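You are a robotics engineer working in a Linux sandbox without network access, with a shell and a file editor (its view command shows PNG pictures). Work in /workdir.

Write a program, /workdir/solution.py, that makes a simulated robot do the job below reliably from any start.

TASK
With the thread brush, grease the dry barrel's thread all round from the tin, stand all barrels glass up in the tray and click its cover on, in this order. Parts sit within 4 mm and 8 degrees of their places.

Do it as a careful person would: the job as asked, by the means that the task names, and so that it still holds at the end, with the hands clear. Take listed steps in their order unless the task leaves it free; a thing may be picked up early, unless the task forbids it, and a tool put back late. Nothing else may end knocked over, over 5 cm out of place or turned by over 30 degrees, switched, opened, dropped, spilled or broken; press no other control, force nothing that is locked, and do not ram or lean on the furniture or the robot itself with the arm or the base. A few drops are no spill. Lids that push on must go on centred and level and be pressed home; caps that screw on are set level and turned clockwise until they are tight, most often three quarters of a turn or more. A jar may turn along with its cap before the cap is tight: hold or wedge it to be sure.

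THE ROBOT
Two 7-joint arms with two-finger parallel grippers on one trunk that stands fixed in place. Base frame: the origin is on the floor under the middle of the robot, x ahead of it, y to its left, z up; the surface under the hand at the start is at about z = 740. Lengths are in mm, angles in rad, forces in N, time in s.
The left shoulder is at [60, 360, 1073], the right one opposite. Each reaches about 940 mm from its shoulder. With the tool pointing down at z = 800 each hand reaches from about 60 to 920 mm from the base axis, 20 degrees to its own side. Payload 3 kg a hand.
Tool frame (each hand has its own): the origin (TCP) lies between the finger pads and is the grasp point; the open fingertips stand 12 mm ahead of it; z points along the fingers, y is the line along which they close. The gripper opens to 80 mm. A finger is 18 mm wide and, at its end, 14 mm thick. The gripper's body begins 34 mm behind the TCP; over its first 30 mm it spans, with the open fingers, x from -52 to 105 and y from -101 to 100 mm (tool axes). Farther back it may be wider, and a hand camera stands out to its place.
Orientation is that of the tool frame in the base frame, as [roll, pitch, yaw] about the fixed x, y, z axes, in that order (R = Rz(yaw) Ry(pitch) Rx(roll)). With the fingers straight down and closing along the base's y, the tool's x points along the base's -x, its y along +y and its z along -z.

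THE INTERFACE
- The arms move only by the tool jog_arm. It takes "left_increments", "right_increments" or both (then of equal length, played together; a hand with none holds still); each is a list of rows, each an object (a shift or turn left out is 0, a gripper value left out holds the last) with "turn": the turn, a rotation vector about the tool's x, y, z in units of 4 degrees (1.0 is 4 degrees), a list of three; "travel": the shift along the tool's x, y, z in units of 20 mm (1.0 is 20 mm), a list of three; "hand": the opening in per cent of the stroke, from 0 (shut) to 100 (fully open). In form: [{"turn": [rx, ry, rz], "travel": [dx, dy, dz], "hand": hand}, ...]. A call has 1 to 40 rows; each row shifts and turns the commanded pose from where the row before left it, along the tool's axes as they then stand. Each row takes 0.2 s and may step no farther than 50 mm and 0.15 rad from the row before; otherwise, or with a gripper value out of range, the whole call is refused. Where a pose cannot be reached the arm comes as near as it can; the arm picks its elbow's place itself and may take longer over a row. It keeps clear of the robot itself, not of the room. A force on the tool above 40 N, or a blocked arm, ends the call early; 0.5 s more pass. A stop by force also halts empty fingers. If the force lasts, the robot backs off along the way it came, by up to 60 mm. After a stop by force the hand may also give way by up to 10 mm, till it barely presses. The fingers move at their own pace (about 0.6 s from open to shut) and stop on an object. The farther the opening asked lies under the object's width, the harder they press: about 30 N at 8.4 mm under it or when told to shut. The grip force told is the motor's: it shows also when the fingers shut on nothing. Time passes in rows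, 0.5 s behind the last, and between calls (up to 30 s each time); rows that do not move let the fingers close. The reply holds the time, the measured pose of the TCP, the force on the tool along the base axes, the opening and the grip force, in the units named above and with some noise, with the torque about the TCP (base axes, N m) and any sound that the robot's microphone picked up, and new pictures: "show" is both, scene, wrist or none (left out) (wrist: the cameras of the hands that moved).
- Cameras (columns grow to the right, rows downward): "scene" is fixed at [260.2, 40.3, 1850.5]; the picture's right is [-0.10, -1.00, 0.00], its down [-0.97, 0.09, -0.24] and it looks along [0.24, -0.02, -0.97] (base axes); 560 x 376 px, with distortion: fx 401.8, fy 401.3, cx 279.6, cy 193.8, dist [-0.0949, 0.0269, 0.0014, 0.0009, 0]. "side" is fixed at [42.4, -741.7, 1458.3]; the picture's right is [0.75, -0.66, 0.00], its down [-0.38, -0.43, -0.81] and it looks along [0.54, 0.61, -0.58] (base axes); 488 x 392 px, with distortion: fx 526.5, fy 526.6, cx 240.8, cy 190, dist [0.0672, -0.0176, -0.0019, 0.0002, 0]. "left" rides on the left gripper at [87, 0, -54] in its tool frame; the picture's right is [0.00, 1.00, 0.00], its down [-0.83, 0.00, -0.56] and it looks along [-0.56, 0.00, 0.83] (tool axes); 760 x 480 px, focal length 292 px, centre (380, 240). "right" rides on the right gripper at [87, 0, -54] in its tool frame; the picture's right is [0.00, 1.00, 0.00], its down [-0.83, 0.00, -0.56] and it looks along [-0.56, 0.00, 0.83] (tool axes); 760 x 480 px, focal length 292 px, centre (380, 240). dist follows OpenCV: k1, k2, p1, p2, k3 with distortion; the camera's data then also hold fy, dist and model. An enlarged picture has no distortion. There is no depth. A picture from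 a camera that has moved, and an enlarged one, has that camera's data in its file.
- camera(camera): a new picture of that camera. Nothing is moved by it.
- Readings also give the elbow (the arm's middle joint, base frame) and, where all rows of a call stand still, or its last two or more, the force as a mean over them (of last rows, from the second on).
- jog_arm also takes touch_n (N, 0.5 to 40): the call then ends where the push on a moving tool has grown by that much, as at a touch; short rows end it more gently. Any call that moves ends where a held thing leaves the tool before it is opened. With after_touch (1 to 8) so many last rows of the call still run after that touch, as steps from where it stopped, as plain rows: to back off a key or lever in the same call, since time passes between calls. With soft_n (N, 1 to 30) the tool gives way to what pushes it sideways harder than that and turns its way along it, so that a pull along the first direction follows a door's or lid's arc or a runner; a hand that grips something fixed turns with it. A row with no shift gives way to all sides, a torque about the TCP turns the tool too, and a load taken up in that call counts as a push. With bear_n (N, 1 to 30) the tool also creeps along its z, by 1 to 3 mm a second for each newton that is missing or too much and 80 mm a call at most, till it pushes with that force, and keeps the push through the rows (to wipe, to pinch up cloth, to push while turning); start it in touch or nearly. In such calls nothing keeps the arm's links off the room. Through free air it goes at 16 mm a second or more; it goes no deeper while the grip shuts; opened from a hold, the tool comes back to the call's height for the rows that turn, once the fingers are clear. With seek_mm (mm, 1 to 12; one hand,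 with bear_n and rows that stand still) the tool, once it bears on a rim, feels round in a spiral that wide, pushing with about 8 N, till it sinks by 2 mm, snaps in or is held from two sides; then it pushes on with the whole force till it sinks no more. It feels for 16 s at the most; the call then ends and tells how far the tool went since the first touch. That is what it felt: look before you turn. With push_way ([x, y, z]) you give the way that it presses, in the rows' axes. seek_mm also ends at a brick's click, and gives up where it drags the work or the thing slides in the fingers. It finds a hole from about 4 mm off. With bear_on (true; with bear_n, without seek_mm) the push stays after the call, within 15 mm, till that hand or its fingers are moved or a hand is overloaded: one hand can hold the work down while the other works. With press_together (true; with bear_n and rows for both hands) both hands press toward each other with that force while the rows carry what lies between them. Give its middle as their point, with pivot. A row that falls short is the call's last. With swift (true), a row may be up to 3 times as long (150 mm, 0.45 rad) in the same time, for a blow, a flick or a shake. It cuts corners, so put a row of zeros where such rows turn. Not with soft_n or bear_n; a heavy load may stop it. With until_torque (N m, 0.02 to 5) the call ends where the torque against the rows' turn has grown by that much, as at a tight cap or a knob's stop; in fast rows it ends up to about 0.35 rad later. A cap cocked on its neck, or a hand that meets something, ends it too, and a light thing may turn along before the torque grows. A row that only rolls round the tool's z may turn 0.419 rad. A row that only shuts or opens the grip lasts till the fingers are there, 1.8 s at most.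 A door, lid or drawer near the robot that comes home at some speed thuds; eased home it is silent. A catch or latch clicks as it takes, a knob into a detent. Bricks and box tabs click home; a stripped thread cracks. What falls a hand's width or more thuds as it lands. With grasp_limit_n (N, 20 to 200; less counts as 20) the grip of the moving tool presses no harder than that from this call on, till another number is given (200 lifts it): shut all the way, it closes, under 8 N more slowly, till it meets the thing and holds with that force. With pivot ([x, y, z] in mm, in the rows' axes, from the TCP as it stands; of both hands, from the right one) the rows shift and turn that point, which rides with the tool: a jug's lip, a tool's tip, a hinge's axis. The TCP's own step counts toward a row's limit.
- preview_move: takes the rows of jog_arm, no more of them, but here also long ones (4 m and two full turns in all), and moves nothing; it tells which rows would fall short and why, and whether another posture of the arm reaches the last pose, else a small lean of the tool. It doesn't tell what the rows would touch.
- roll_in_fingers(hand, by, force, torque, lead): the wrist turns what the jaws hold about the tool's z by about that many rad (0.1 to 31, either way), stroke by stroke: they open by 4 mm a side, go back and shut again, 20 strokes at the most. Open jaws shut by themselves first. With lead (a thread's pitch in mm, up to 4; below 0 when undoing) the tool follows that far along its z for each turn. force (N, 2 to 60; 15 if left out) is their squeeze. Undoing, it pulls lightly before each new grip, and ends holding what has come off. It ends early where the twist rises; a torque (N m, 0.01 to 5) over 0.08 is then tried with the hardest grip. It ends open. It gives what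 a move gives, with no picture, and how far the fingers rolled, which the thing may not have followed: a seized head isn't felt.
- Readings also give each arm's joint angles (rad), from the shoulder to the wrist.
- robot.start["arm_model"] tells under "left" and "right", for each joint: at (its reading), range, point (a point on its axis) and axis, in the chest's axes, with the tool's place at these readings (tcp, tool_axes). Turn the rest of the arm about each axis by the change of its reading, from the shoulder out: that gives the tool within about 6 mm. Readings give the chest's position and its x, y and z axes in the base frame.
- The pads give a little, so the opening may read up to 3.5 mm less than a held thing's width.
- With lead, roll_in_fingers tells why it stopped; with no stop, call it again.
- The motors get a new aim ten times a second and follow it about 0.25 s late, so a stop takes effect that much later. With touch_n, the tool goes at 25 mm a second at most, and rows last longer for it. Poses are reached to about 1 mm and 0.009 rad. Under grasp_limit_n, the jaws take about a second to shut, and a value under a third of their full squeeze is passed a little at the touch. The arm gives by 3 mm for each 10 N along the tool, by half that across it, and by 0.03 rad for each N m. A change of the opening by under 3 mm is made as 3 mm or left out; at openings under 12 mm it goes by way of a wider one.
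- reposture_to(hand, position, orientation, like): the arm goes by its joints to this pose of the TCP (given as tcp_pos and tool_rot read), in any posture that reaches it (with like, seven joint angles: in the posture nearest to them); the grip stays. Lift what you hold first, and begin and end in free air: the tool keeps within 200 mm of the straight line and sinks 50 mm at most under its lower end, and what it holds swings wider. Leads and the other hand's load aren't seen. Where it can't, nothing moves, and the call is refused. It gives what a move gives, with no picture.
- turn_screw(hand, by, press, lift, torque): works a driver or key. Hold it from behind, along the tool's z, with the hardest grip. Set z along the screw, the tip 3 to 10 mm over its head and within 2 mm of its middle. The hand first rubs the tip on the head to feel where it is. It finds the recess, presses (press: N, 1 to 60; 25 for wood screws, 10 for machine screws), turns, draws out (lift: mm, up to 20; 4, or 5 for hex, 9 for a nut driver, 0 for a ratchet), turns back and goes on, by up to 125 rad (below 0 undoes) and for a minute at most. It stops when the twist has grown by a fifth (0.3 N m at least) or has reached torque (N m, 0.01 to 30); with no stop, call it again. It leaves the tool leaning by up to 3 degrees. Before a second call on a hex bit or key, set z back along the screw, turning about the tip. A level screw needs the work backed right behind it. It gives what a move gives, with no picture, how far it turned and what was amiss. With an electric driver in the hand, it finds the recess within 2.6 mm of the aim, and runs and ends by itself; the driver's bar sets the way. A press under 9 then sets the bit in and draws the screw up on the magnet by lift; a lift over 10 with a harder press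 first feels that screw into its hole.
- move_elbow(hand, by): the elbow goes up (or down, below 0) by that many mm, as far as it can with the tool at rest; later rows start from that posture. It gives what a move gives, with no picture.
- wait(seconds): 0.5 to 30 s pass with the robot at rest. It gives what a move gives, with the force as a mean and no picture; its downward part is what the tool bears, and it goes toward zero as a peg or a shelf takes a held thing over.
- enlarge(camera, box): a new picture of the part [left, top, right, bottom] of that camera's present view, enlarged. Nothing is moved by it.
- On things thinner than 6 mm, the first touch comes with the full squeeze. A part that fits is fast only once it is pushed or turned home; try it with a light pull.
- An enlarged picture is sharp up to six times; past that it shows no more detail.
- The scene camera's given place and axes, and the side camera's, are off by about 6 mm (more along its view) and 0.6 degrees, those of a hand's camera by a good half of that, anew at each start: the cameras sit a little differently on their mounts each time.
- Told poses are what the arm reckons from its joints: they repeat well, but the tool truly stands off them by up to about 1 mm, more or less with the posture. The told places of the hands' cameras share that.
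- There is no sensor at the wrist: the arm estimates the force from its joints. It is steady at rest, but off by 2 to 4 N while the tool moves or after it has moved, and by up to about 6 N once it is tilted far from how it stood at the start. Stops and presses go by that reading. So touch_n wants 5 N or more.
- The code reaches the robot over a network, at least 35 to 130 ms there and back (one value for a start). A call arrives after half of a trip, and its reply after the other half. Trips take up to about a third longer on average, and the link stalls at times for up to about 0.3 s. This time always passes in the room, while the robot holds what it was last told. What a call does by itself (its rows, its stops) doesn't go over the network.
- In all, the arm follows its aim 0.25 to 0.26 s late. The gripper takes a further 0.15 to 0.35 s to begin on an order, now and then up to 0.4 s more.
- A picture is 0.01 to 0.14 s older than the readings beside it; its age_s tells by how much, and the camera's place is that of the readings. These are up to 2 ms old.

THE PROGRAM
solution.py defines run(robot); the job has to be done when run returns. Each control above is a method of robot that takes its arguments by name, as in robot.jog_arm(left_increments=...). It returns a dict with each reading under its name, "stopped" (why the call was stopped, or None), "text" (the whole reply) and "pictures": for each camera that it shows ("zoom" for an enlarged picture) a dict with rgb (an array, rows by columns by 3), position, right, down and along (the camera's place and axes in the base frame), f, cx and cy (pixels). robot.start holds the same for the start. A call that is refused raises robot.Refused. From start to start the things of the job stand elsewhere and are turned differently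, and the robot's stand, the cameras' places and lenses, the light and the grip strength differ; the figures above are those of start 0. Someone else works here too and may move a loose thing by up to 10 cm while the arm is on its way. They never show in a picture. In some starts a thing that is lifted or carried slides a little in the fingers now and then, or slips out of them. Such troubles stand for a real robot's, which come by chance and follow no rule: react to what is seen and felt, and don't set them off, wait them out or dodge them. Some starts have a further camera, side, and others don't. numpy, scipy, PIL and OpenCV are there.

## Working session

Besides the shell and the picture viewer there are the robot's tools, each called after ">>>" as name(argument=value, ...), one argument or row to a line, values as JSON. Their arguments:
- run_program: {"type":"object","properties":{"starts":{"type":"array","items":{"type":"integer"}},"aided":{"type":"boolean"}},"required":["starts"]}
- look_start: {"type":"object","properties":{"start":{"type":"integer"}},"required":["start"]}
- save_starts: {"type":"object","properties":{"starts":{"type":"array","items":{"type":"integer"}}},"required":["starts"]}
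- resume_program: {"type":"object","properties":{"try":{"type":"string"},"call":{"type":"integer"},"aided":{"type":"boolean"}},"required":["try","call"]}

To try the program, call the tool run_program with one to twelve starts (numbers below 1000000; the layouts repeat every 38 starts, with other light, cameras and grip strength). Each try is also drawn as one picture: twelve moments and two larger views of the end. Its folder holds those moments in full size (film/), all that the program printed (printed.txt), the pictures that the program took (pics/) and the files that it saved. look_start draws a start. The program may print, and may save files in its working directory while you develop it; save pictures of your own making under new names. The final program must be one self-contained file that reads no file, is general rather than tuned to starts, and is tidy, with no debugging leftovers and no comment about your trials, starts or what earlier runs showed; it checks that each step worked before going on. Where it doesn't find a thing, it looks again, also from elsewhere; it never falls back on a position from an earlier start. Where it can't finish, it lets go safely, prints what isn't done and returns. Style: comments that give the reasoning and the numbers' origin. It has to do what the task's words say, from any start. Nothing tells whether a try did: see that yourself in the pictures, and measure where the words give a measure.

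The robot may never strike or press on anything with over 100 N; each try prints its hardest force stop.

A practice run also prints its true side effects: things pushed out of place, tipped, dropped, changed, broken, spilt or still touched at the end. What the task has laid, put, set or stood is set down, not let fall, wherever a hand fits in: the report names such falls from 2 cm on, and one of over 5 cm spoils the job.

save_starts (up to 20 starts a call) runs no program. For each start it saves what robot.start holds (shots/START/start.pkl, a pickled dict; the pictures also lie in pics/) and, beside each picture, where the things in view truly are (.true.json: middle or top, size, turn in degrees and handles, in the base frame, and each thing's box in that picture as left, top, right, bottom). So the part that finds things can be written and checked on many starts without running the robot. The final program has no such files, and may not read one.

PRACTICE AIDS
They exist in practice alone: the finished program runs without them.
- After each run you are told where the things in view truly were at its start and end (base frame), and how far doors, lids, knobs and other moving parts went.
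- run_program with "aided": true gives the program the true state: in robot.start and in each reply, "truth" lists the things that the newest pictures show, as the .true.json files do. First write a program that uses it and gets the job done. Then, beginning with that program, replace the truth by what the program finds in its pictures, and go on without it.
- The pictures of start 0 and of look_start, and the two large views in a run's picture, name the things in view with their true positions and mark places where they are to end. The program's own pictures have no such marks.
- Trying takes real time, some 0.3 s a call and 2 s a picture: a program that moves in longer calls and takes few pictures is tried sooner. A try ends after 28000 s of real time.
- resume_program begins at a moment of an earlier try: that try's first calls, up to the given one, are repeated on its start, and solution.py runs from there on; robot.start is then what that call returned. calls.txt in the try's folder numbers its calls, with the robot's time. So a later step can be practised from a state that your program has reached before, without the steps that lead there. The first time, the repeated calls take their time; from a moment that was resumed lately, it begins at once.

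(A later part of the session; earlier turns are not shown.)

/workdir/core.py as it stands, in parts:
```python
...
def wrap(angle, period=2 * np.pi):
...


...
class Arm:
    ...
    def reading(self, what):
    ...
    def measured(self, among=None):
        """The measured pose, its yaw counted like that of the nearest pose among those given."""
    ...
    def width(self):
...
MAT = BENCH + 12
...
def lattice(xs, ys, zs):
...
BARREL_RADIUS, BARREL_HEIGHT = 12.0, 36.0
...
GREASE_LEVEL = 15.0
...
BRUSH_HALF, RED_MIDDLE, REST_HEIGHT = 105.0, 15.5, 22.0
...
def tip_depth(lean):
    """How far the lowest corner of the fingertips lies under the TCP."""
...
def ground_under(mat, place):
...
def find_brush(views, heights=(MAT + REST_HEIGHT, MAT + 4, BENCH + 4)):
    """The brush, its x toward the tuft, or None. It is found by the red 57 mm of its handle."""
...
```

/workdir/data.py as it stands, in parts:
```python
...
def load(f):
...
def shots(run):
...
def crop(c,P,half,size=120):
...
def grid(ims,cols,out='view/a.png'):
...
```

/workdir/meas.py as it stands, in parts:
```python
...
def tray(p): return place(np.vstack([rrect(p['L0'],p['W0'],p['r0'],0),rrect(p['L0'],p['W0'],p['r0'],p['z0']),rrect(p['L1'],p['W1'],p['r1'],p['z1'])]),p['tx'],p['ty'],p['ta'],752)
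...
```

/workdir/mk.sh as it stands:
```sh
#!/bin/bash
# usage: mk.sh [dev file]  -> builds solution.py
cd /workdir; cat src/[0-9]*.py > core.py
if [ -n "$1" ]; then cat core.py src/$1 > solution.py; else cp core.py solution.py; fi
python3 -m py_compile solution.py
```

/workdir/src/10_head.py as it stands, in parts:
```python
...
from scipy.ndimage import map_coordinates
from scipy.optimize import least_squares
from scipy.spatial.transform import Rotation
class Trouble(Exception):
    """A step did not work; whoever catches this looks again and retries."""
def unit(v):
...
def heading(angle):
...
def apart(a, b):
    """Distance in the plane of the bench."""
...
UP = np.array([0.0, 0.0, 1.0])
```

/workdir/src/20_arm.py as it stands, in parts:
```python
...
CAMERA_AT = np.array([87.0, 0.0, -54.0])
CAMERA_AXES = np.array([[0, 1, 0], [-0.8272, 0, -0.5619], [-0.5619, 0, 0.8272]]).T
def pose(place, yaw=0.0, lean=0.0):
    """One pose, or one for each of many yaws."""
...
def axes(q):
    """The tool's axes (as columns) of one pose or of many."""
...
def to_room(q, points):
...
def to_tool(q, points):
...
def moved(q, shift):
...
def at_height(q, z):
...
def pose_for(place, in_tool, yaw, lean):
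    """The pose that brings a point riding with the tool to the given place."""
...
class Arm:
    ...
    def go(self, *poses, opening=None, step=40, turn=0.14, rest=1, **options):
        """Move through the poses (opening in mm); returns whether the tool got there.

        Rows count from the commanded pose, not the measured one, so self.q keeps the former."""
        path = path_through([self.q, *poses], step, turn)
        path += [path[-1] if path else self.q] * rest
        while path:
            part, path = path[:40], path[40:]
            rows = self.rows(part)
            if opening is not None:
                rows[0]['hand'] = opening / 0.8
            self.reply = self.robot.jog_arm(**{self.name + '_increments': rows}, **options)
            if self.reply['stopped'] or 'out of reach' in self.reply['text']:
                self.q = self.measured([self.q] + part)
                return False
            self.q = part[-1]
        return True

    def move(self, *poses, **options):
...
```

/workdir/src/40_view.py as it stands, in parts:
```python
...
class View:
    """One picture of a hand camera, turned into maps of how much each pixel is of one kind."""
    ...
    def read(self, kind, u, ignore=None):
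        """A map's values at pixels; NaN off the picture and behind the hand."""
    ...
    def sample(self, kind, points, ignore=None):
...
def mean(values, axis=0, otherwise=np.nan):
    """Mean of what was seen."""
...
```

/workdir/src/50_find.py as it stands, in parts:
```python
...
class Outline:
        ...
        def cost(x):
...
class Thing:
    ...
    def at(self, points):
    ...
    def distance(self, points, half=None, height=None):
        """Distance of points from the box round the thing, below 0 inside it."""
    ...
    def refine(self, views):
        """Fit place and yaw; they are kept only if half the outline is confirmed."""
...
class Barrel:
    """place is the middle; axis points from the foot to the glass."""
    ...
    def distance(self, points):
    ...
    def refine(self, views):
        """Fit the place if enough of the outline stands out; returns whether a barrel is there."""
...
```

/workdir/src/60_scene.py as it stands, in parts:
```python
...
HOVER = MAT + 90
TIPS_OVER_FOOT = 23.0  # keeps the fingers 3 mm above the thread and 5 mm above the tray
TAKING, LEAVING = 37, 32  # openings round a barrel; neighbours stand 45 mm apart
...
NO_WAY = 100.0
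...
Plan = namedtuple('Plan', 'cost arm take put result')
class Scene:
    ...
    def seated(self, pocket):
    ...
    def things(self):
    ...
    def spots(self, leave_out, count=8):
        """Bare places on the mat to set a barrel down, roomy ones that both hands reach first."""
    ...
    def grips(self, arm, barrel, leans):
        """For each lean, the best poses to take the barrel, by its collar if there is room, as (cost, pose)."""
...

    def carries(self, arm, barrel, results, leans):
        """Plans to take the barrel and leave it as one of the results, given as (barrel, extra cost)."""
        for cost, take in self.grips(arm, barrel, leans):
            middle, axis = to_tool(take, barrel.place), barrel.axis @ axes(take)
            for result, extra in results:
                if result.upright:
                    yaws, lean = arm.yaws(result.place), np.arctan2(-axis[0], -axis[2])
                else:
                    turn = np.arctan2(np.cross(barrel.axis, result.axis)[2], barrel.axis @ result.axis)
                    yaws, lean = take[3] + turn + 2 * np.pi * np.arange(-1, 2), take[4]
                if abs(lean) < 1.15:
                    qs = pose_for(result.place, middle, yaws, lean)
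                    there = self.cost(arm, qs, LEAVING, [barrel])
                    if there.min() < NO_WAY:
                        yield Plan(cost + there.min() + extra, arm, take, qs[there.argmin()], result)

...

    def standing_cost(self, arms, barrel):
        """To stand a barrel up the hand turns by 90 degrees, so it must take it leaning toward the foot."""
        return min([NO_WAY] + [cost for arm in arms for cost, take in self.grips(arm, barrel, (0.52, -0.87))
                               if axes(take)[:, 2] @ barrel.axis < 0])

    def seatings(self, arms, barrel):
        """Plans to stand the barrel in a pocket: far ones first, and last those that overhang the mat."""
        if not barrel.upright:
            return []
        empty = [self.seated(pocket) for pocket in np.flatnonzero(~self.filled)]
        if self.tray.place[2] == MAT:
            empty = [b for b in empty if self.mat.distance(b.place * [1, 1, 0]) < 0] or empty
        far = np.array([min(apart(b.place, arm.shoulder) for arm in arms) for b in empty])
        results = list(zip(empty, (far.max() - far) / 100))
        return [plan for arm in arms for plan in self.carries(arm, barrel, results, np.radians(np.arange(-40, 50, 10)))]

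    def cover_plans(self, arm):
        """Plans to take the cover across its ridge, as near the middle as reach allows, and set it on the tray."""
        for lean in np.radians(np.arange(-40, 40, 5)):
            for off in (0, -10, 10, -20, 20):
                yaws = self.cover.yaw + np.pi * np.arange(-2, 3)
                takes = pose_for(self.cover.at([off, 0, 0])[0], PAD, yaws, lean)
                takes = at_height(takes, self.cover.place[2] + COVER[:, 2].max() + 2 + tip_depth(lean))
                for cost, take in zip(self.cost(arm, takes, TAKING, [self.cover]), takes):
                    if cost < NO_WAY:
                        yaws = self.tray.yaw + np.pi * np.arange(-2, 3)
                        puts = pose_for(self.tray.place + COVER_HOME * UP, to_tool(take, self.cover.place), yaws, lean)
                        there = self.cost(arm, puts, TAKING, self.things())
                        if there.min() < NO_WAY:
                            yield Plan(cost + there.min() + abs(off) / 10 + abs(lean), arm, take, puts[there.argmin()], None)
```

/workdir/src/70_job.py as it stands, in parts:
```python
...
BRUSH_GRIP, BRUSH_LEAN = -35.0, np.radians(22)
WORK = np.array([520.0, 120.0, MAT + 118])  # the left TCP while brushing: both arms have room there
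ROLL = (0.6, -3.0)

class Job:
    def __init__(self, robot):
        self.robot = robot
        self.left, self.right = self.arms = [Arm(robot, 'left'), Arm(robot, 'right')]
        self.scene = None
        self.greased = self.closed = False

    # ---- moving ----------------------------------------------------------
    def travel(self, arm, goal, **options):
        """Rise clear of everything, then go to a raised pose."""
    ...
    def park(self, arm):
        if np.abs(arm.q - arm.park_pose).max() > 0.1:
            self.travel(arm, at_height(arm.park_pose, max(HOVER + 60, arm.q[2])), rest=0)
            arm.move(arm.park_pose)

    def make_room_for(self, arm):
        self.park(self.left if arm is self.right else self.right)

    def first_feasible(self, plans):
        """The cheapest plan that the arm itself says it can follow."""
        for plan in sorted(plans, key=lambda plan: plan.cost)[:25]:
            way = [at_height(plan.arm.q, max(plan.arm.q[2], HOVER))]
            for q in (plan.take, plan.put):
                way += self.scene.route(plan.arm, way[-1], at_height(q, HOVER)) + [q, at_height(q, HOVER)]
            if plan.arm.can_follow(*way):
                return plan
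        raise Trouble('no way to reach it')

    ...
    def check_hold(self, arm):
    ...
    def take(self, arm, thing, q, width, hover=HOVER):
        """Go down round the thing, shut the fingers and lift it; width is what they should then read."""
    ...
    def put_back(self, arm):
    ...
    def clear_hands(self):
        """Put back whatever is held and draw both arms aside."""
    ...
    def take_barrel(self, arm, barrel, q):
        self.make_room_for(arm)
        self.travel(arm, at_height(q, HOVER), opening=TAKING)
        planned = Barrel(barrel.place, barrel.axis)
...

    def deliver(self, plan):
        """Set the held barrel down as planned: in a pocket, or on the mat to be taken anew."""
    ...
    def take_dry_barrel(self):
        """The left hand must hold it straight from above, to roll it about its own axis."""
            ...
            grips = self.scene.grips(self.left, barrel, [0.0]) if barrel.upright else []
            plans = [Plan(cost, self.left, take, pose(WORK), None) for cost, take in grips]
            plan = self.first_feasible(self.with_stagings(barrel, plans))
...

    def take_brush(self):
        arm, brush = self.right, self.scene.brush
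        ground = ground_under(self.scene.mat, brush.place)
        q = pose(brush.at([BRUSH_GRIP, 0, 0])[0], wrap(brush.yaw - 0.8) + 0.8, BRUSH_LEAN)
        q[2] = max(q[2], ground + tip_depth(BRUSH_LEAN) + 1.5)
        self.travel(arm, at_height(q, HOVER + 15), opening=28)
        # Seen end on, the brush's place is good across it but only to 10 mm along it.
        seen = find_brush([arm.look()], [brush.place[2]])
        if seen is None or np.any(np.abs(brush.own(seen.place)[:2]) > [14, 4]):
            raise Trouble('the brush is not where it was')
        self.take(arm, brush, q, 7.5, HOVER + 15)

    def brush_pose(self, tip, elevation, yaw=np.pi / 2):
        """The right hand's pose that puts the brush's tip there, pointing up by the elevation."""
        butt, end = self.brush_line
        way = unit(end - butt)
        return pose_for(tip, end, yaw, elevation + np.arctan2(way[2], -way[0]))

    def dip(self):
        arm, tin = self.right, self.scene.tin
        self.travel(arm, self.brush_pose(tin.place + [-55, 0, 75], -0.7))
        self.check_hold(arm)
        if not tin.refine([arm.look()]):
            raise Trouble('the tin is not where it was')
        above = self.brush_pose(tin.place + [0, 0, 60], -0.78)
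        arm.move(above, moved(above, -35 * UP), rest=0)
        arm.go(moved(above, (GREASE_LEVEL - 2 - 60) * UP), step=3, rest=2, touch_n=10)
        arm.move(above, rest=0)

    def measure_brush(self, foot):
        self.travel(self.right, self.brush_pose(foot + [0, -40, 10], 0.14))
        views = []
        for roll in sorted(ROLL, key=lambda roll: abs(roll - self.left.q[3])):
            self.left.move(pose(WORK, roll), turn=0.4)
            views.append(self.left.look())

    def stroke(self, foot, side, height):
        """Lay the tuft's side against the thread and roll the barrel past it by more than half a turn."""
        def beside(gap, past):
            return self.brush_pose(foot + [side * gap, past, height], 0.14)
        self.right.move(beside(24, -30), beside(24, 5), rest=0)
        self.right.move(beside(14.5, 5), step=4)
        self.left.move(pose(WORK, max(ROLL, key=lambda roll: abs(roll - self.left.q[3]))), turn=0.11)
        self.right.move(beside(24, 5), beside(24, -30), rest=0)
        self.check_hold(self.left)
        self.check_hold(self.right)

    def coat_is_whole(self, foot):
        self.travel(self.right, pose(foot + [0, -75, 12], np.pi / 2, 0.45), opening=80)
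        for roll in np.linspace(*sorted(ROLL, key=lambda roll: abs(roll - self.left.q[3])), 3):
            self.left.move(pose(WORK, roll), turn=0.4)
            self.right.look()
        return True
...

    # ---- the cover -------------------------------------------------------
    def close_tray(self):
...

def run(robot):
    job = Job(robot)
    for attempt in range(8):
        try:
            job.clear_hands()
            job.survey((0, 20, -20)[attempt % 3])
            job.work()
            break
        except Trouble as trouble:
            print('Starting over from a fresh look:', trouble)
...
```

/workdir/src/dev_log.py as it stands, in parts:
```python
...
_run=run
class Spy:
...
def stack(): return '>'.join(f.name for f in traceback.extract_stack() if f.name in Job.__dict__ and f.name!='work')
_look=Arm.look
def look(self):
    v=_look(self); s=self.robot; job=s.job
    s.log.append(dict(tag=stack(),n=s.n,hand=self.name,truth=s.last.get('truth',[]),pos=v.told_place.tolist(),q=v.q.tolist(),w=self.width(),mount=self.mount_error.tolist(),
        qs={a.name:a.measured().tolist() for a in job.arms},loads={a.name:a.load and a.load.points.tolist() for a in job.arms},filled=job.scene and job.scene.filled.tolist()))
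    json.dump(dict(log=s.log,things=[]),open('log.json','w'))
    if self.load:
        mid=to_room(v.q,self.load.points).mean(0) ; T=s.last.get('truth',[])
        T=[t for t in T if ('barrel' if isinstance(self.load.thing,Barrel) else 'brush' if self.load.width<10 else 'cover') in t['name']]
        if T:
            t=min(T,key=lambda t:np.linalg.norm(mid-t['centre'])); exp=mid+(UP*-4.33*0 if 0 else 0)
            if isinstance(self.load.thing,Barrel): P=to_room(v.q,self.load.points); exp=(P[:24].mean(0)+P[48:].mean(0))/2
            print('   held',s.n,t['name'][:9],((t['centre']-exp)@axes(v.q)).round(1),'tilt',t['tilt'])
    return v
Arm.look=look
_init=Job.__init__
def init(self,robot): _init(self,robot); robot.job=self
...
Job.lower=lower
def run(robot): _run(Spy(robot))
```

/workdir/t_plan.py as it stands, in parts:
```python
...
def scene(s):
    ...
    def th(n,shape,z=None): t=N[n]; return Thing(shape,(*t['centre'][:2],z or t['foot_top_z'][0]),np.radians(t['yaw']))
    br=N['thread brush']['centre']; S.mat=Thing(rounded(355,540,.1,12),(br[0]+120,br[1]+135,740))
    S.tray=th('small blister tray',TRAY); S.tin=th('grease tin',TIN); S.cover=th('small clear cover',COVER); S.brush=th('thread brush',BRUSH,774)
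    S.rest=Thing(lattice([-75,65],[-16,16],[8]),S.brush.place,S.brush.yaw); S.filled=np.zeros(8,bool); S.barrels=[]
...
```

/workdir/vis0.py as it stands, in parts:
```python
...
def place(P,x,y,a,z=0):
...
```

View /workdir/view/a.png

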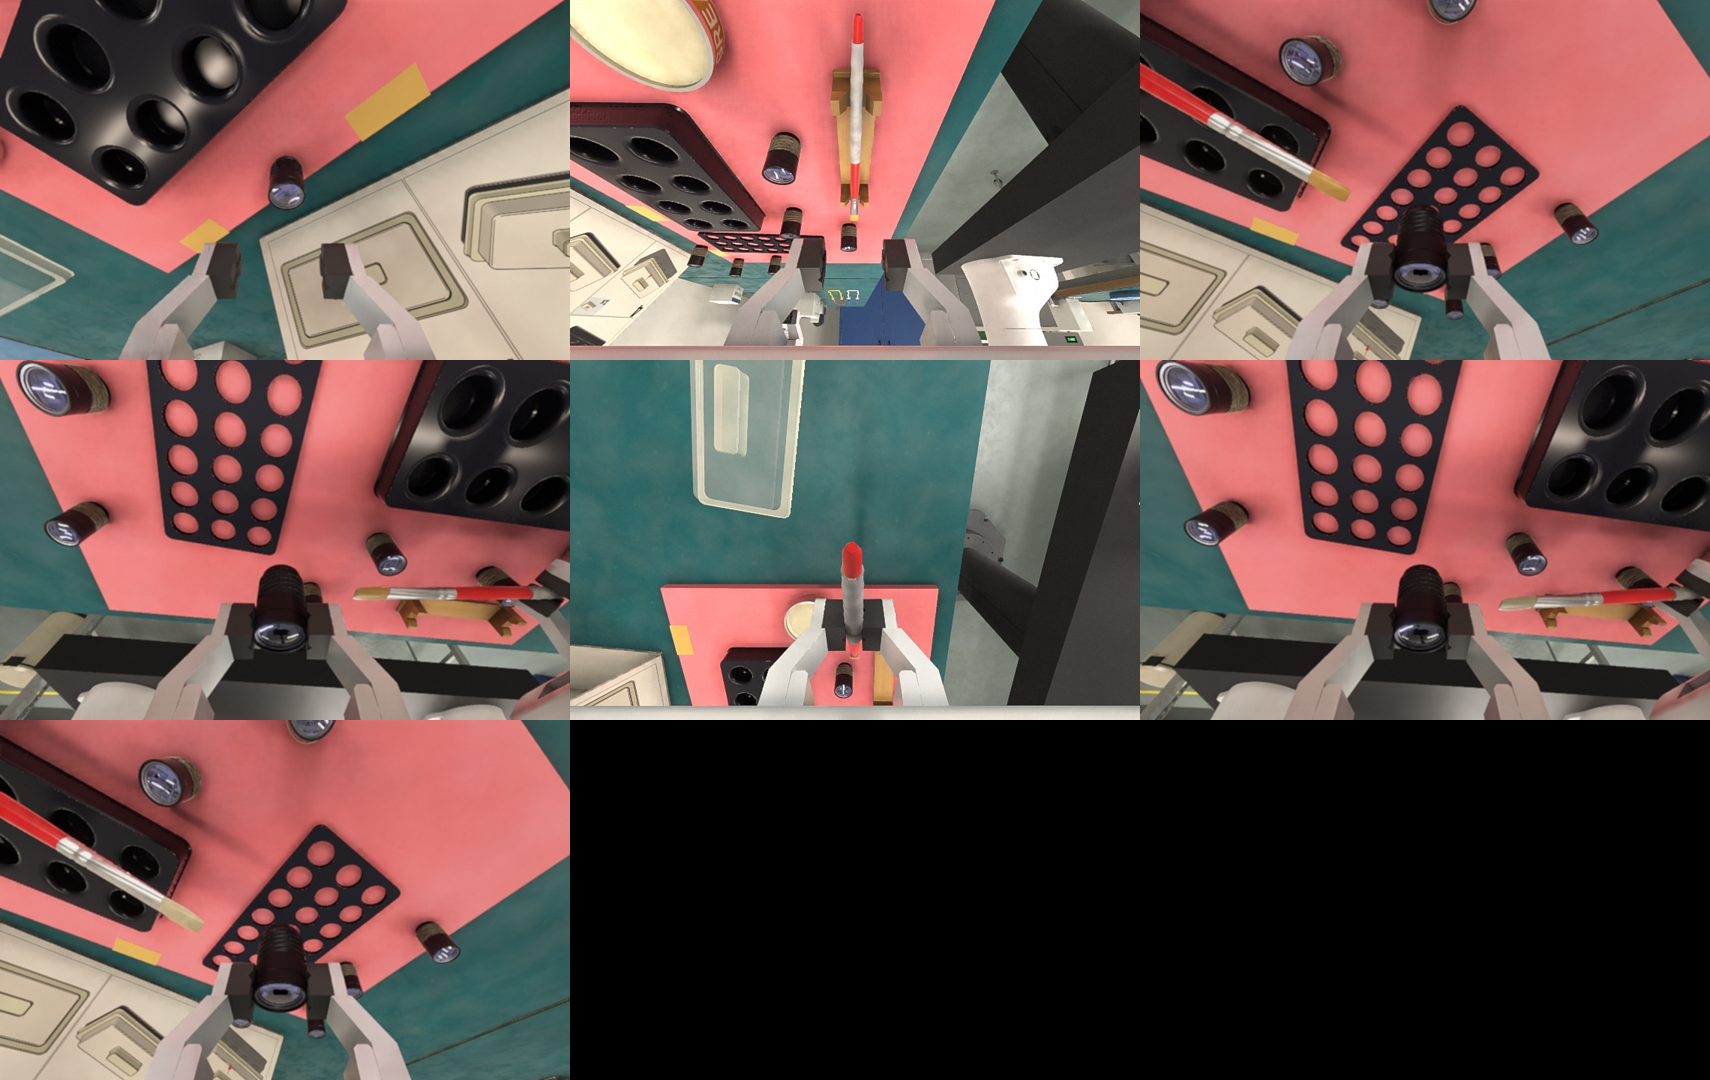

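```bash
cd /workdir && python3 - <<'E'
from lay import things
import numpy as np
R=[]
for s in range(38):
    N={t['name']:t for t in things(s)}; R.append(N['thread brush']['centre'][:2]+N['grease tin']['centre'][:2]+N['small clear cover']['centre'][:2])
R=np.array(R); print(R.min(0),R.max(0),(R[:,2:4]-R[:,:2]).min(0),(R[:,2:4]-R[:,:2]).max(0))
s=open('src/50_find.py').read()
s+='''

def find_brush_line(views, grip, tip):
    """Where a held brush truly runs, as its points at the grip and at the tip; None if it is not seen.

    A pattern of the red handle and the yellow tuft, each with a clear border, is slid over the pictures."""
    way, length = unit(tip - grip), np.linalg.norm(tip - grip)
    side = unit(np.cross(way, UP))
    frame = np.array([way, side, np.cross(side, way)])
    parts = []
    for kind, first, last in (('red', -112, -61), ('yellow', -19, 0)):
        back, across, _ = lattice(np.arange(first - 5, last + 7, 2.0), np.arange(-7.5, 8), [0]).T
        inside = (back > first) & (back < last) & (np.abs(across) < 4)
        keep = (back > first) | (kind == 'yellow')
        parts.append((kind, back[keep, None], across[keep, None], inside[keep]))

    def line(x):
        return grip + x[..., 3:] * frame[2], tip + x[..., :3] @ frame

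    def match(x):
        start, end = (point[..., None, :] for point in line(x))
        total = 0
        for view in views:
            flat = unit(np.cross(end - start, end - view.told_place))
            for kind, back, across, inside in parts:
                seen = view.sample(kind, end + back * unit(end - start) + across * flat)
                total += mean(seen[..., inside], -1, 0.0) - mean(seen[..., ~inside], -1, 0.0)
        return total / (2 * len(views))
    tries = np.c_[lattice(np.arange(-15, 16, 5), np.arange(-6, 7, 3), np.arange(-60, 61, 2.5)), np.zeros(7 * 5 * 49)]
    x = tries[match(tries).argmax()]
    best = minimize(lambda x: 1e-3 * x[3] ** 2 - match(x), x, method='Nelder-Mead',
                    options={'initial_simplex': np.vstack([x, x + 2 * np.eye(4)]), 'xatol': 0.1, 'fatol': 0.01})
    print('   tuft', best.x.round(1), round(-best.fun, 2))
    return np.array(line(best.x)) if -best.fun > 0.35 else None
'''
s=s.replace("way, length = unit(tip - grip), np.linalg.norm(tip - grip)","way = unit(tip - grip)")
open('src/50_find.py','w').write(s)
s=open('src/10_head.py').read().replace("import least_squares","import least_squares, minimize"); open('src/10_head.py','w').write(s)
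s=open('src/40_view.py').read().replace("            'pale':","            'cream': b / g,\n            'pale':"); open('src/40_view.py','w').write(s)
s=open('src/20_arm.py').read()
s=s.replace('''    def look(self):
        return View(self.robot.camera(camera=self.name)['pictures'][self.name], self)
''','''    def look(self):
        return View(self.robot.camera(camera=self.name)['pictures'][self.name], self)

    def look_closely(self, place, size):
        """An enlarged picture of so many mm round a place."""
        d = (to_tool(self.q, place) - CAMERA_AT) @ CAMERA_AXES
        middle, half = [380, 240] + 292 * d[:2] / d[2], 292 * size / 2 / d[2]
        box = np.r_[middle - half, middle + half].clip(0, [760, 480] * 2)
        return View(self.robot.enlarge(camera=self.name, box=box.round().astype(int).tolist())['pictures']['zoom'], self)
''')
open('src/20_arm.py','w').write(s)

s=open('src/70_job.py').read()
s=s.replace("WORK = np.array([520.0, 120.0, MAT + 118])  # the left TCP while brushing: both arms have room there\n","")
a=s.index("    def brush_pose("); b=s.index("    # ---- the cover")
s=s[:a]+'''    def brush_pose(self, tip, elevation, yaw=np.pi / 2):
        """The right hand's pose that puts the brush's tip there, pointing up by the elevation."""
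        grip, end = self.brush_line
        way = unit(end - grip)
        return pose_for(tip, end, yaw, elevation + np.arctan2(way[2], -way[0]))

    def roll_to(self, yaw, turn=0.4):
        self.left.move(pose(self.work_place, yaw), turn=turn)
        self.check_hold(self.left)

    def nearer_first(self, rolls):
        return sorted(rolls, key=lambda roll: abs(roll - self.left.q[3]))

    def measure_brush(self):
        """Show the brush to the left camera from both sides, for it pivots in the fingers under 3 N."""
        arm, brush = self.right, self.scene.brush
        self.travel(arm, self.brush_pose(self.foot + [0, -40, 10], 0.05))
        self.check_hold(arm)
        views = []
        for roll in self.nearer_first(ROLL):
            self.roll_to(roll)
            views.append(self.left.look())
        line = find_brush_line(views, *to_room(arm.q, self.brush_line))
        if line is None:
            raise Trouble('the brush is not to be seen in the hand')
        self.brush_line = to_tool(arm.q, line)
        taken_at = self.brush_pose(brush.at([BRUSH_HALF, 0, 0])[0], 0, arm.load.taken_at[3])
        arm.load = arm.load._replace(taken_at=taken_at)
        tuft = line[1] - np.arange(3, 12)[:, None] * unit(line[1] - line[0])
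        return mean([mean(view.sample('cream', tuft)) for view in views])

    def dip(self):
        arm, tin = self.right, self.scene.tin
        self.travel(arm, pose(tin.place + [-60, 10, 135], np.pi / 2))
        if not tin.refine([arm.look()]):
            raise Trouble('the tin is not where it was')
        above = self.brush_pose(tin.place + 60 * UP, -0.78)
        arm.move(above, moved(above, -35 * UP), rest=0)
        arm.go(moved(above, (GREASE_LEVEL - 1.5 - 60) * UP), step=3, rest=2, touch_n=10)
        arm.move(above, rest=0)

    def stroke(self, side, height):
        """Lay the tuft's side against the thread and roll the barrel past it by more than half a turn."""
        def beside(gap, past):
            return self.brush_pose(self.foot + [side * gap, past, height], 0.14)
        self.right.move(beside(24, -30), beside(24, 5), rest=0)
        self.right.move(beside(13.5, 5), step=4)
        self.roll_to(self.nearer_first(ROLL)[1], turn=0.11)
        self.right.move(beside(24, 5), beside(24, -30), rest=0)
        self.check_hold(self.right)

    def coat_is_whole(self):
        """Turn the barrel before the right camera, which keeps clear of the left hand's sweep."""
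        self.travel(self.right, pose(self.foot + [0, -150, 15], np.pi / 2, 0.52), opening=80)
        for roll in np.linspace(*self.nearer_first((1.1, -3.7)), 5):
            self.roll_to(roll)
            self.right.look_closely(self.foot + 14 * UP, 70)
        return True

    def grease(self):
        scene = self.scene
        self.work_place = np.array([520, max(120, scene.brush.place[1] + 230, scene.tin.place[1] + 260), MAT + 118])
        self.take_dry_barrel()
        self.travel(self.left, pose(self.work_place, ROLL[0]))
        self.foot = self.work_place - (TIPS_OVER_FOOT + 12) * UP
        self.take_brush()
        print('   cream', self.measure_brush())
        for height in (9, 16):
            self.dip()
            print('   cream', self.measure_brush())
            for side in (-1, 1):
                self.stroke(side, height)
        self.put_back(self.right)
        self.greased = self.coat_is_whole()
        self.park(self.right)
        barrel = self.left.load.thing
        plans = scene.deliveries(self.left, barrel, self.left.load.taken_at, scene.pockets(self.arms) + scene.stands(barrel))
        self.deliver(self.first_feasible(plans))

'''+s[b:]
s=s.replace("pose(WORK)","pose(self.work_place)")
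s=s.replace("""        self.take(arm, brush, q, 7.5, HOVER + 15)
""","""        self.take(arm, brush, q, 7.5, HOVER + 15)
        self.brush_line = to_tool(q, brush.at([[BRUSH_GRIP, 0, 0], [BRUSH_HALF, 0, 0]]))
""")
s=s.replace("            for q in (plan.take, plan.put):","            for q in [plan.put] if plan.arm.load else [plan.take, plan.put]:")
s=s.replace('''        if np.abs(arm.q - arm.park_pose).max() > 0.1:
''','''        if np.abs(arm.q - arm.park_pose).max() > 0.1:
            if apart(self.left.q, self.right.q) < 230:
                arm.move(moved(at_height(arm.q, max(arm.q[2], HOVER)), [0, 80 * arm.sign, 0]), rest=0)
''')
s=s.replace("        self.greased = self.closed = False\n","        self.greased = self.closed = False\n        self.work_place = self.foot = self.brush_line = None\n")
s=s.replace('''    job.clear_hands()
''','''    try:
        job.clear_hands()
    except Trouble as trouble:
        print('The hands may not be clear:', trouble)
''') if False else s
s=s.rstrip('\n')
assert s.endswith("    job.clear_hands()")
s=s[:-len("    job.clear_hands()")]+'''    try:
        job.clear_hands()
    except Trouble as trouble:
        print('The hands may not be clear:', trouble)
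'''
s=s.replace("range(8):\n        try","range(3):\n        try")
open('src/70_job.py','w').write(s)

s=open('src/60_scene.py').read()
a=s.index("    def carries("); b=s.index("    def standing_cost(")
s=s[:a]+'''    def deliveries(self, arm, barrel, take, results, cost=0.0):
        """Plans to leave a barrel, so taken, as one of the results, given as (barrel, extra cost)."""
        middle, axis = to_tool(take, barrel.place), barrel.axis @ axes(take)
        for result, extra in results:
            if result.upright:
                yaws, lean = arm.yaws(result.place), np.arctan2(-axis[0], -axis[2])
            else:
                turn = np.arctan2(np.cross(barrel.axis, result.axis)[2], barrel.axis @ result.axis)
                yaws, lean = take[3] + turn + 2 * np.pi * np.arange(-1, 2), take[4]
            if abs(lean) < 1.15:
                qs = pose_for(result.place, middle, yaws, lean)
                there = self.cost(arm, qs, LEAVING, [barrel])
                if there.min() < NO_WAY:
                    yield Plan(cost + there.min() + extra, arm, take, qs[there.argmin()], result)

    def carries(self, arms, barrel, results, step):
        """Such plans for both hands, leaning in steps of so many degrees."""
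        return [plan for arm in arms for cost, take in self.grips(arm, barrel, np.radians(np.arange(-50, 50, step)))
                for plan in self.deliveries(arm, barrel, take, results, cost)]

    def stands(self, barrel):
        return [(Barrel(spot + UP * BARREL_HEIGHT / 2, UP), 3 + 0.1 * i) for i, spot in enumerate(self.spots(barrel))]

    def pockets(self, arms):
        """The empty pockets as results: far ones first, and last those that overhang the mat."""
        empty = [self.seated(pocket) for pocket in np.flatnonzero(~self.filled)]
        if self.tray.place[2] == MAT:
            empty = [b for b in empty if self.mat.distance(b.place * [1, 1, 0]) < 0] or empty
        far = np.array([min(apart(b.place, arm.shoulder) for arm in arms) for b in empty])
        return list(zip(empty, (far.max() - far) / 100))

    def stagings(self, arms, barrel):
        """Plans that make the barrel handier: stand it near the middle, or else lay it so that this can be done."""
        plans = self.carries(arms, barrel, self.stands(barrel), 5)
        if not barrel.upright and min([NO_WAY] + [plan.cost for plan in plans]) > 9:
            lying = [Barrel(spot + UP * BARREL_RADIUS, heading(angle))
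                     for spot in self.spots(barrel) for angle in np.arange(8) * np.pi / 4]
            lying = sorted([(laid, 5 + self.standing_cost(arms, laid)) for laid in lying], key=lambda entry: entry[1])
            plans += self.carries(arms, barrel, lying[:6], 5)
        return plans

'''+s[b:]
a=s.index("    def seatings("); b=s.index("    def cover_plans(")
s=s[:a]+'''    def seatings(self, arms, barrel):
        return self.carries(arms, barrel, self.pockets(arms), 10) if barrel.upright else []

'''+s[b:]
open('src/60_scene.py','w').write(s)
s=open('src/dev_log.py').read()
s=s.replace("_look=Arm.look\ndef look(self):\n    v=_look(self);","def looker(_look):\n  def look(self,*a):\n    v=_look(self,*a);").replace("    return v\nArm.look=look","    return v\n  return look\nArm.look=looker(Arm.look); Arm.look_closely=looker(Arm.look_closely)")
s=s.replace("def run(robot): _run(Spy(robot))","def run(robot):\n    import contextlib\n    with open('out.txt','w',buffering=1) as f, contextlib.redirect_stdout(f): _run(Spy(robot))")
open('src/dev_log.py','w').write(s)
E
./mk.sh dev_log.py
```

```text
[ 420. -245.  482. -347.  509. -554.] [ 620.  -45.  775.  -72.  898. -300.] [  60. -105.] [170.  14.]
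```

>>> run_program(
  starts=[38],
  aided=true,
)

```text
start 38: the program ran to its end; ended at 287 s after 115 calls; force stops 0; side effects: none; picture: runs/020_start38/film.png
truly, at the start (base frame, mm): thread brush middle [420.0, -95.0, 774.0], turned 90.0 degrees; dry barrel middle [692.0, -39.0, 770.0], turned -128.0 degrees; small blister tray middle [590.0, -45.0, 763.0], turned -90.0 degrees; finished barrel middle [427.0, 76.0, 770.0], turned 19.0 degrees; finished barrel middle [493.0, 280.0, 770.0], turned -170.0 degrees; finished barrel middle [499.0, 26.0, 770.0], turned -10.0 degrees; finished barrel middle [677.0, 278.0, 770.0], turned -40.0 degrees; finished barrel middle [476.0, -104.0, 770.0], turned -99.0 degrees; finished barrel middle [708.0, 184.0, 770.0], turned -34.0 degrees; finished barrel middle [586.0, 253.0, 770.0], turned -30.0 degrees; small clear cover middle [575.0, -422.0, 762.0], turned 80.0 degrees; grease tin middle [517.0, -193.0, 762.0], turned -81.0 degrees; lot hole plate middle [575.0, 165.0, 754.0], turned -94.0 degrees
truly, at the end (base frame, mm): thread brush middle [420.0, -95.0, 774.0], turned 90.0 degrees; dry barrel middle [691.0, -42.0, 770.0], turned -128.0 degrees; small blister tray middle [590.0, -45.0, 763.0], turned -90.0 degrees; finished barrel middle [427.0, 76.0, 770.0], turned 19.0 degrees; finished barrel middle [493.0, 280.0, 770.0], turned -170.0 degrees; finished barrel middle [499.0, 26.0, 770.0], turned -10.0 degrees; finished barrel middle [677.0, 278.0, 770.0], turned -40.0 degrees; finished barrel middle [476.0, -104.0, 770.0], turned -99.0 degrees; finished barrel middle [708.0, 184.0, 770.0], turned -34.0 degrees; finished barrel middle [586.0, 253.0, 770.0],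 turned -30.0 degrees; small clear cover middle [575.0, -422.0, 762.0], turned 80.0 degrees; grease tin middle [517.0, -193.0, 762.0], turned -81.0 degrees
```

```bash
cd /workdir && head -32 runs/020_start38/out.txt | cut -c1-220
```

```text
plan 23 t 46 grease 0 left 0.1 [689.5, -39.6, 787.0, -0.7, 0.0] [520.0, 135.8, 870.0, 0.0, 0.0]
Starting over from a fresh look: the brush is not where it was
   lower 0.5 [-1.3 -0.6  0.9]
plan 60 t 137 grease 0 left 0.1 [689.8, -40.2, 787.0, -0.7, 0.0] [520.0, 135.4, 870.0, 0.0, 0.0]
Starting over from a fresh look: the brush is not where it was
   lower 1.3 [ 0.1  2.  -0.1]
plan 97 t 229 grease 0 left 0.1 [689.8, -40.8, 787.0, -0.7, 0.0] [520.0, 134.7, 870.0, 0.0, 0.0]
Starting over from a fresh look: the brush is not where it was
   lower 2.8 [-4.3  1.4  1.4]
```

```bash
cd /workdir && python3 - <<'E'
s=open('src/70_job.py').read()
a=s.index("    def take_brush("); b=s.index("    def brush_pose(")
s=s[:a]+'''    def take_brush(self):
        arm, expected = self.right, self.scene.brush
        yaw = wrap(expected.yaw - 0.8) + 0.8
        self.travel(arm, pose(at_height(pose(expected.place), HOVER + 15), yaw - np.pi / 2), opening=28)
        brush = find_brush([arm.look()], [expected.place[2]])
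        if brush is None or apart(brush.place, expected.place) > 8:
            raise Trouble('the brush is not where it was')
        self.scene.brush = brush
        q = pose(brush.at([BRUSH_GRIP, 0, 0])[0], yaw + wrap(brush.yaw - yaw), BRUSH_LEAN)
        q[2] = max(q[2], ground_under(self.scene.mat, q[:3]) + tip_depth(BRUSH_LEAN) + 1.5)
        self.travel(arm, at_height(q, HOVER + 15))
        self.take(arm, brush, q, 7.5, HOVER + 15)
        self.brush_line = to_tool(q, brush.at([[BRUSH_GRIP, 0, 0], [BRUSH_HALF, 0, 0]]))

'''+s[b:]
open('src/70_job.py','w').write(s)
s=open('src/dev_log.py').read()
s=s.replace("def run(robot):","""_go=Arm.go
def go(self,*a,**k):
    ok=_go(self,*a,**k); e=self.measured()-self.q
    with open('drift.txt','a') as f: print(self.robot.n,self.name[0],stack().split('>')[-1],e[:3].round(1),(e[3:]*1000).round(),self.reading('wrist_force'),self.width(),file=f)
    return ok
Arm.go=go
def run(robot):""")
open('src/dev_log.py','w').write(s)
E
./mk.sh dev_log.py
```

```text
(no output)
```

>>> run_program(
  starts=[38],
  aided=true,
)

```text
start 38: the program ran to its end; ended at 553 s after 310 calls; force stops 0; side effects: none; picture: runs/021_start38/film.png
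truly, at the start (base frame, mm): thread brush middle [420.0, -95.0, 774.0], turned 90.0 degrees; dry barrel middle [692.0, -39.0, 770.0], turned -128.0 degrees; small blister tray middle [590.0, -45.0, 763.0], turned -90.0 degrees; finished barrel middle [427.0, 76.0, 770.0], turned 19.0 degrees; finished barrel middle [493.0, 280.0, 770.0], turned -170.0 degrees; finished barrel middle [499.0, 26.0, 770.0], turned -10.0 degrees; finished barrel middle [677.0, 278.0, 770.0], turned -40.0 degrees; finished barrel middle [476.0, -104.0, 770.0], turned -99.0 degrees; finished barrel middle [708.0, 184.0, 770.0], turned -34.0 degrees; finished barrel middle [586.0, 253.0, 770.0], turned -30.0 degrees; small clear cover middle [575.0, -422.0, 762.0], turned 80.0 degrees; grease tin middle [517.0, -193.0, 762.0], turned -81.0 degrees; lot hole plate middle [575.0, 165.0, 754.0], turned -94.0 degrees
truly, at the end (base frame, mm): thread brush middle [419.0, -95.0, 774.0], turned 90.0 degrees; dry barrel middle [613.0, 24.0, 774.0], turned -148.0 degrees; small blister tray middle [590.0, -45.0, 763.0], turned -90.0 degrees; finished barrel middle [612.0, -22.0, 774.0], turned 1.0 degrees; finished barrel middle [566.0, 22.0, 774.0], turned 134.0 degrees; finished barrel middle [613.0, -113.0, 774.0], turned 9.0 degrees; finished barrel middle [567.0, -68.0, 774.0], turned -43.0 degrees; finished barrel middle [612.0, -67.0, 774.0], turned -65.0 degrees; finished barrel middle [568.0, -112.0, 774.0], turned -32.0 degrees; finished barrel middle [566.0, -23.0, 774.0], turned -48.0 degrees; small clear cover middle [575.0, -422.0, 762.0], turned 80.0 degrees; grease tin middle [517.0, -193.0, 762.0], turned -81.0 degrees
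```

```bash
cd /workdir && cat runs/021_start38/out.txt | cut -c1-150 | grep -v "held.*barre\|held.*finished" | head -50; awk 'NR%9==0' runs/021_start38/drift.txt | cut -c1-100
```

```text
plan 23 t 45 grease 0 left 0.1 [689.7, -39.7, 787.0, -0.7, 0.0] [520.0, 135.2, 870.0, 0.0, 0.0]
   tuft [-0.4  0.1 -1.6 -0.6] 0.84
   cream 0.567508167690701
   held 43 thread br [ 0.2 -0.2  1.3] tilt 23
   tuft [-0.3  1.5 -0.4 -0.1] 0.78
   cream 0.7897899945576985
   held 61 thread br [-0.6 -1.   1.3] tilt 22
   tuft [-0.2  0.5  1.  -0.6] 0.79
   cream 0.7932999398973253
  # 80 grease>put_back>lower>lower stopped in row 10 (right hand): the force on the tool changed by as much as was asked; the commanded pose now lies 
   lower 0.1 [ 0.2  0.  -0.4]
plan 97 t 202 grease 0 left 0.4 [692.1, -38.3, 787.0, -0.7, 0.0] [610.3, 22.3, 791.0, -1.1, 0.0]
   lower -0.1 [-2.8  2.1  1.4]
plan 106 t 214 seat_next 1 left 0.6 [425.5, 75.1, 788.4, -1.2, -0.2] [613.3, -21.8, 792.4, -1.1, -0.2]
  # 117 seat_next>deliver>lower>lower stopped in row 7 (left hand): the force on the tool changed by as much as was asked; the commanded pose now lies
   lower 12.4 [-2.7 -0.3 -2.9]
Starting over from a fresh look: a barrel did not go down into its place
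   lower 0.0 [-1.9  3.6  3.8]
plan 143 t 284 seat_next 0 right 0.5 [426.2, 77.1, 787.0, 1.4, 0.0] [610.4, -22.5, 791.0, 1.1, 0.0]
  # 154 seat_next>deliver>lower>lower stopped in row 10 (right hand): the force on the tool changed by as much as was asked; the commanded pose now li
   lower 0.6 [-0.9  0.6  0.7]
plan 158 t 321 seat_next 1 right 0.7 [474.5, -104.0, 788.4, 0.4, -0.2] [611.5, -66.7, 792.4, 1.0, -0.2]
   lower 0.0 [-0.7  0.9  2.4]
plan 172 t 343 seat_next 0 right 0.5 [492.9, 280.2, 787.0, 1.5, 0.0] [565.8, 21.9, 791.0, 0.5, 0.0]
   lower 0.7 [0.  0.8 2.5]
plan 186 t 366 seat_next 0 right 0.5 [496.7, 25.2, 787.0, 0.6, 0.0] [610.9, -112.5, 791.0, 1.0, 0.0]
  # 197 seat_next>deliver>lower>lower stopped in row 10 (right hand): the force on the tool changed by as much as was asked; the commanded pose now li
   lower 0.4 [-0.2  1.   0.3]
plan 203 t 388 seat_next 3 left 0.9 [585.6, 253.2, 788.4, -2.0, 0.2] [566.3, -22.4, 792.4, -2.4, 0.2]
   lower -0.9 [ 0.8 -0.2  0.8]
plan 219 t 417 seat_next 0 left 0.6 [676.7, 277.5, 787.0, -0.7, 0.0] [567.2, -67.5, 791.0, -0.9, 0.0]
  # 230 seat_next>deliver>lower>lower stopped in row 7 (left hand): the force on the tool changed by as much as was asked; the commanded pose now lies
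   lower 16.6 [-0.7  1.6 -3.6]
Starting over from a fresh look: a barrel did not go down into its place
   lower 0.3 [-0.7  0.6 -0.8]
plan 256 t 489 seat_next 0 left 0.6 [675.1, 280.4, 787.0, -0.7, 0.0] [564.9, -67.2, 791.0, -0.7, 0.0]
   lower 1.6 [-2.3  1.3  2. ]
plan 270 t 521 seat_next 0 left 0.6 [707.4, 185.3, 787.0, -0.8, 0.0] [567.3, -111.6, 791.0, -0.8, 0.0]
  # 281 seat_next>deliver>lower>lower stopped in row 10 (left hand): the force on the tool changed by as much as was asked; the commanded pose now lie
   lower 1.9 [ 0.2  1.6 -0.6]
Starting over from a fresh look: no way to reach it
13 l survey [0.  0.5 0.1] [-0. -4. -2.] [-0.5 -0.1 -1.1] 79.9
28 l take [-0.7  0.1  0.3] [-5.  2. -2.] [-1.   1.2 -0.7] 22.7
38 l roll_to [-0.8  0.5  0.1] [-3. -0. -4.] [-1.3  0.6 -2.5] 22.7
52 r stroke [ 0.1 -0.8  0.5] [ 2. -1.  6.] [-1.  -0.4  0.2] 7.6
62 r dip [1.8 0.1 1.1] [ 2. -0.  2.] [0.8 2.1 0. ] 7.6
73 r stroke [ 0.6 -0.8  0.2] [-3. -2.  4.] [-0.7  0.  -1.1] 7.6
82 r release [-0.6  0.2  0.5] [-1.  0.  0.] [-1.4 -0.4 -1.4] 25.4
96 r park [-1.2  0.3  0.3] [-2.  2.  2.] [ 0.3  1.6 -0.4] 79.9
110 l take [-0.  -0.3  0.2] [10. -0. -4.] [-2.8  0.1 -1.2] 36.7
120 l lower [-0.4 -0.4  1.5] [ 4.  4. -1.] [-1.9  3.6  3.8] 22.7
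133 l survey [-0.5  1.  -2.8] [-4.  2. -7.] [-0.6  1.  -2.4] 79.9
148 r take [-1.6  1.3  0.7] [0. 7. 2.] [0.4 1.  0. ] 22.7
161 r take_barrel [-0.6  0.3 -0.3] [ 2. -1.  4.] [-0.8  0.  -1. ] 36.7
171 r release [-0.4 -0.1  0. ] [ 1.  2. -4.] [ 0.2  1.6 -0.9] 32.7
183 r lower [-0.6  0.5  2.2] [6. 5. 0.] [0.  0.8 2.5] 22.7
195 r deliver [-0.2  0.5  0.5] [-3.  2.  2.] [ 0.4  0.6 -0.9] 22.7
209 l take [-1.7 -2.4 -0.6] [-7.  6.  4.] [ 0.2  1.3 -0.8] 37.3
220 l travel [-1.8 -2.8 -1.7] [-8.  4. -8.] [-2.6  1.  -2.4] 37.0
231 l travel [-0.3  0.3  1.2] [-6. -5.  7.] [-1.2  1.3 -3. ] 23.0
242 l survey [0.  0.1 1.2] [-7. -3.  6.] [-2.  -1.  -1.7] 79.9
259 l take_barrel [0.3 0.  2.2] [ 0. -0.  6.] [-1.8  0.5 -3.8] 37.0
269 l release [-1.   0.8  0.4] [-5. -0.  6.] [-3.   1.3 -3.6] 32.7
281 l lower [0. 0. 0.] [0. 0. 0.] [ 0.2  1.6 -0.6] 22.7
```

```bash
cd /workdir && python3 - <<'E'
s=open('src/20_arm.py').read()
s=s.replace('''        Rows count from the commanded pose, not the measured one, so self.q keeps the former."""''','''        Rows count from the commanded pose, which is not told: self.q is its estimate. The measured
        pose strays from it by 0.5 mm and 0.005 rad, so it only partly corrects the estimate."""''')
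s=s.replace('''            self.q = part[-1]
''','''            self.q = part[-1] + (self.measured(part[-1:]) - part[-1]) * np.repeat([0.7, 0.4], 3)
''')
open('src/20_arm.py','w').write(s)
s=open('src/70_job.py').read()
s=s.replace('''[:25]:
            way =''','''[:25]:
            self.park(self.left if plan.arm is self.right else self.right)
            way =''')
s=s.replace('''    def make_room_for(self, arm):
        self.park(self.left if arm is self.right else self.right)

''','').replace("        self.make_room_for(arm)\n","")
s=s.replace("        if np.abs(arm.q - arm.park_pose).max() > 0.1:","        if np.linalg.norm((arm.q - arm.park_pose)[:3]) > 20:")
s=s.replace('"""The cheapest plan that the arm itself says it can follow."""','"""The cheapest plan that the arm itself says it can follow, the other arm drawn aside."""')
open('src/70_job.py','w').write(s)
s=open('src/dev_log.py').read()
s=s.replace("e=self.measured()-self.q","e=self.measured()-(a[-1] if a else self.q)")
open('src/dev_log.py','w').write(s)
from data import *
S,T=shots('runs/021_start38')
ims=[Image.fromarray(s['rgb']) for s in S if s['tag'].endswith('coat_is_whole')]; print(ims[0].size,[s['f'] for s in S if s['tag'].endswith('coat_is_whole')])
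ims=[i.resize((300,300)) for i in ims]
ims+=[crop(s,s['q'][:3]+np.array([0,0,-12]),28,300) for s in S if s['tag'].endswith('measure_brush')][-2:]
ims+=[crop(s,s['q'][:3]+np.array([0,0,-12]),28,300) for s in S if s['tag'].endswith('deliver')][1:4]
grid(ims,5)
E
./mk.sh dev_log.py
```

```text
(760, 480) [1558.0, 1558.0, 1558.0, 1558.0, 1558.0]
```

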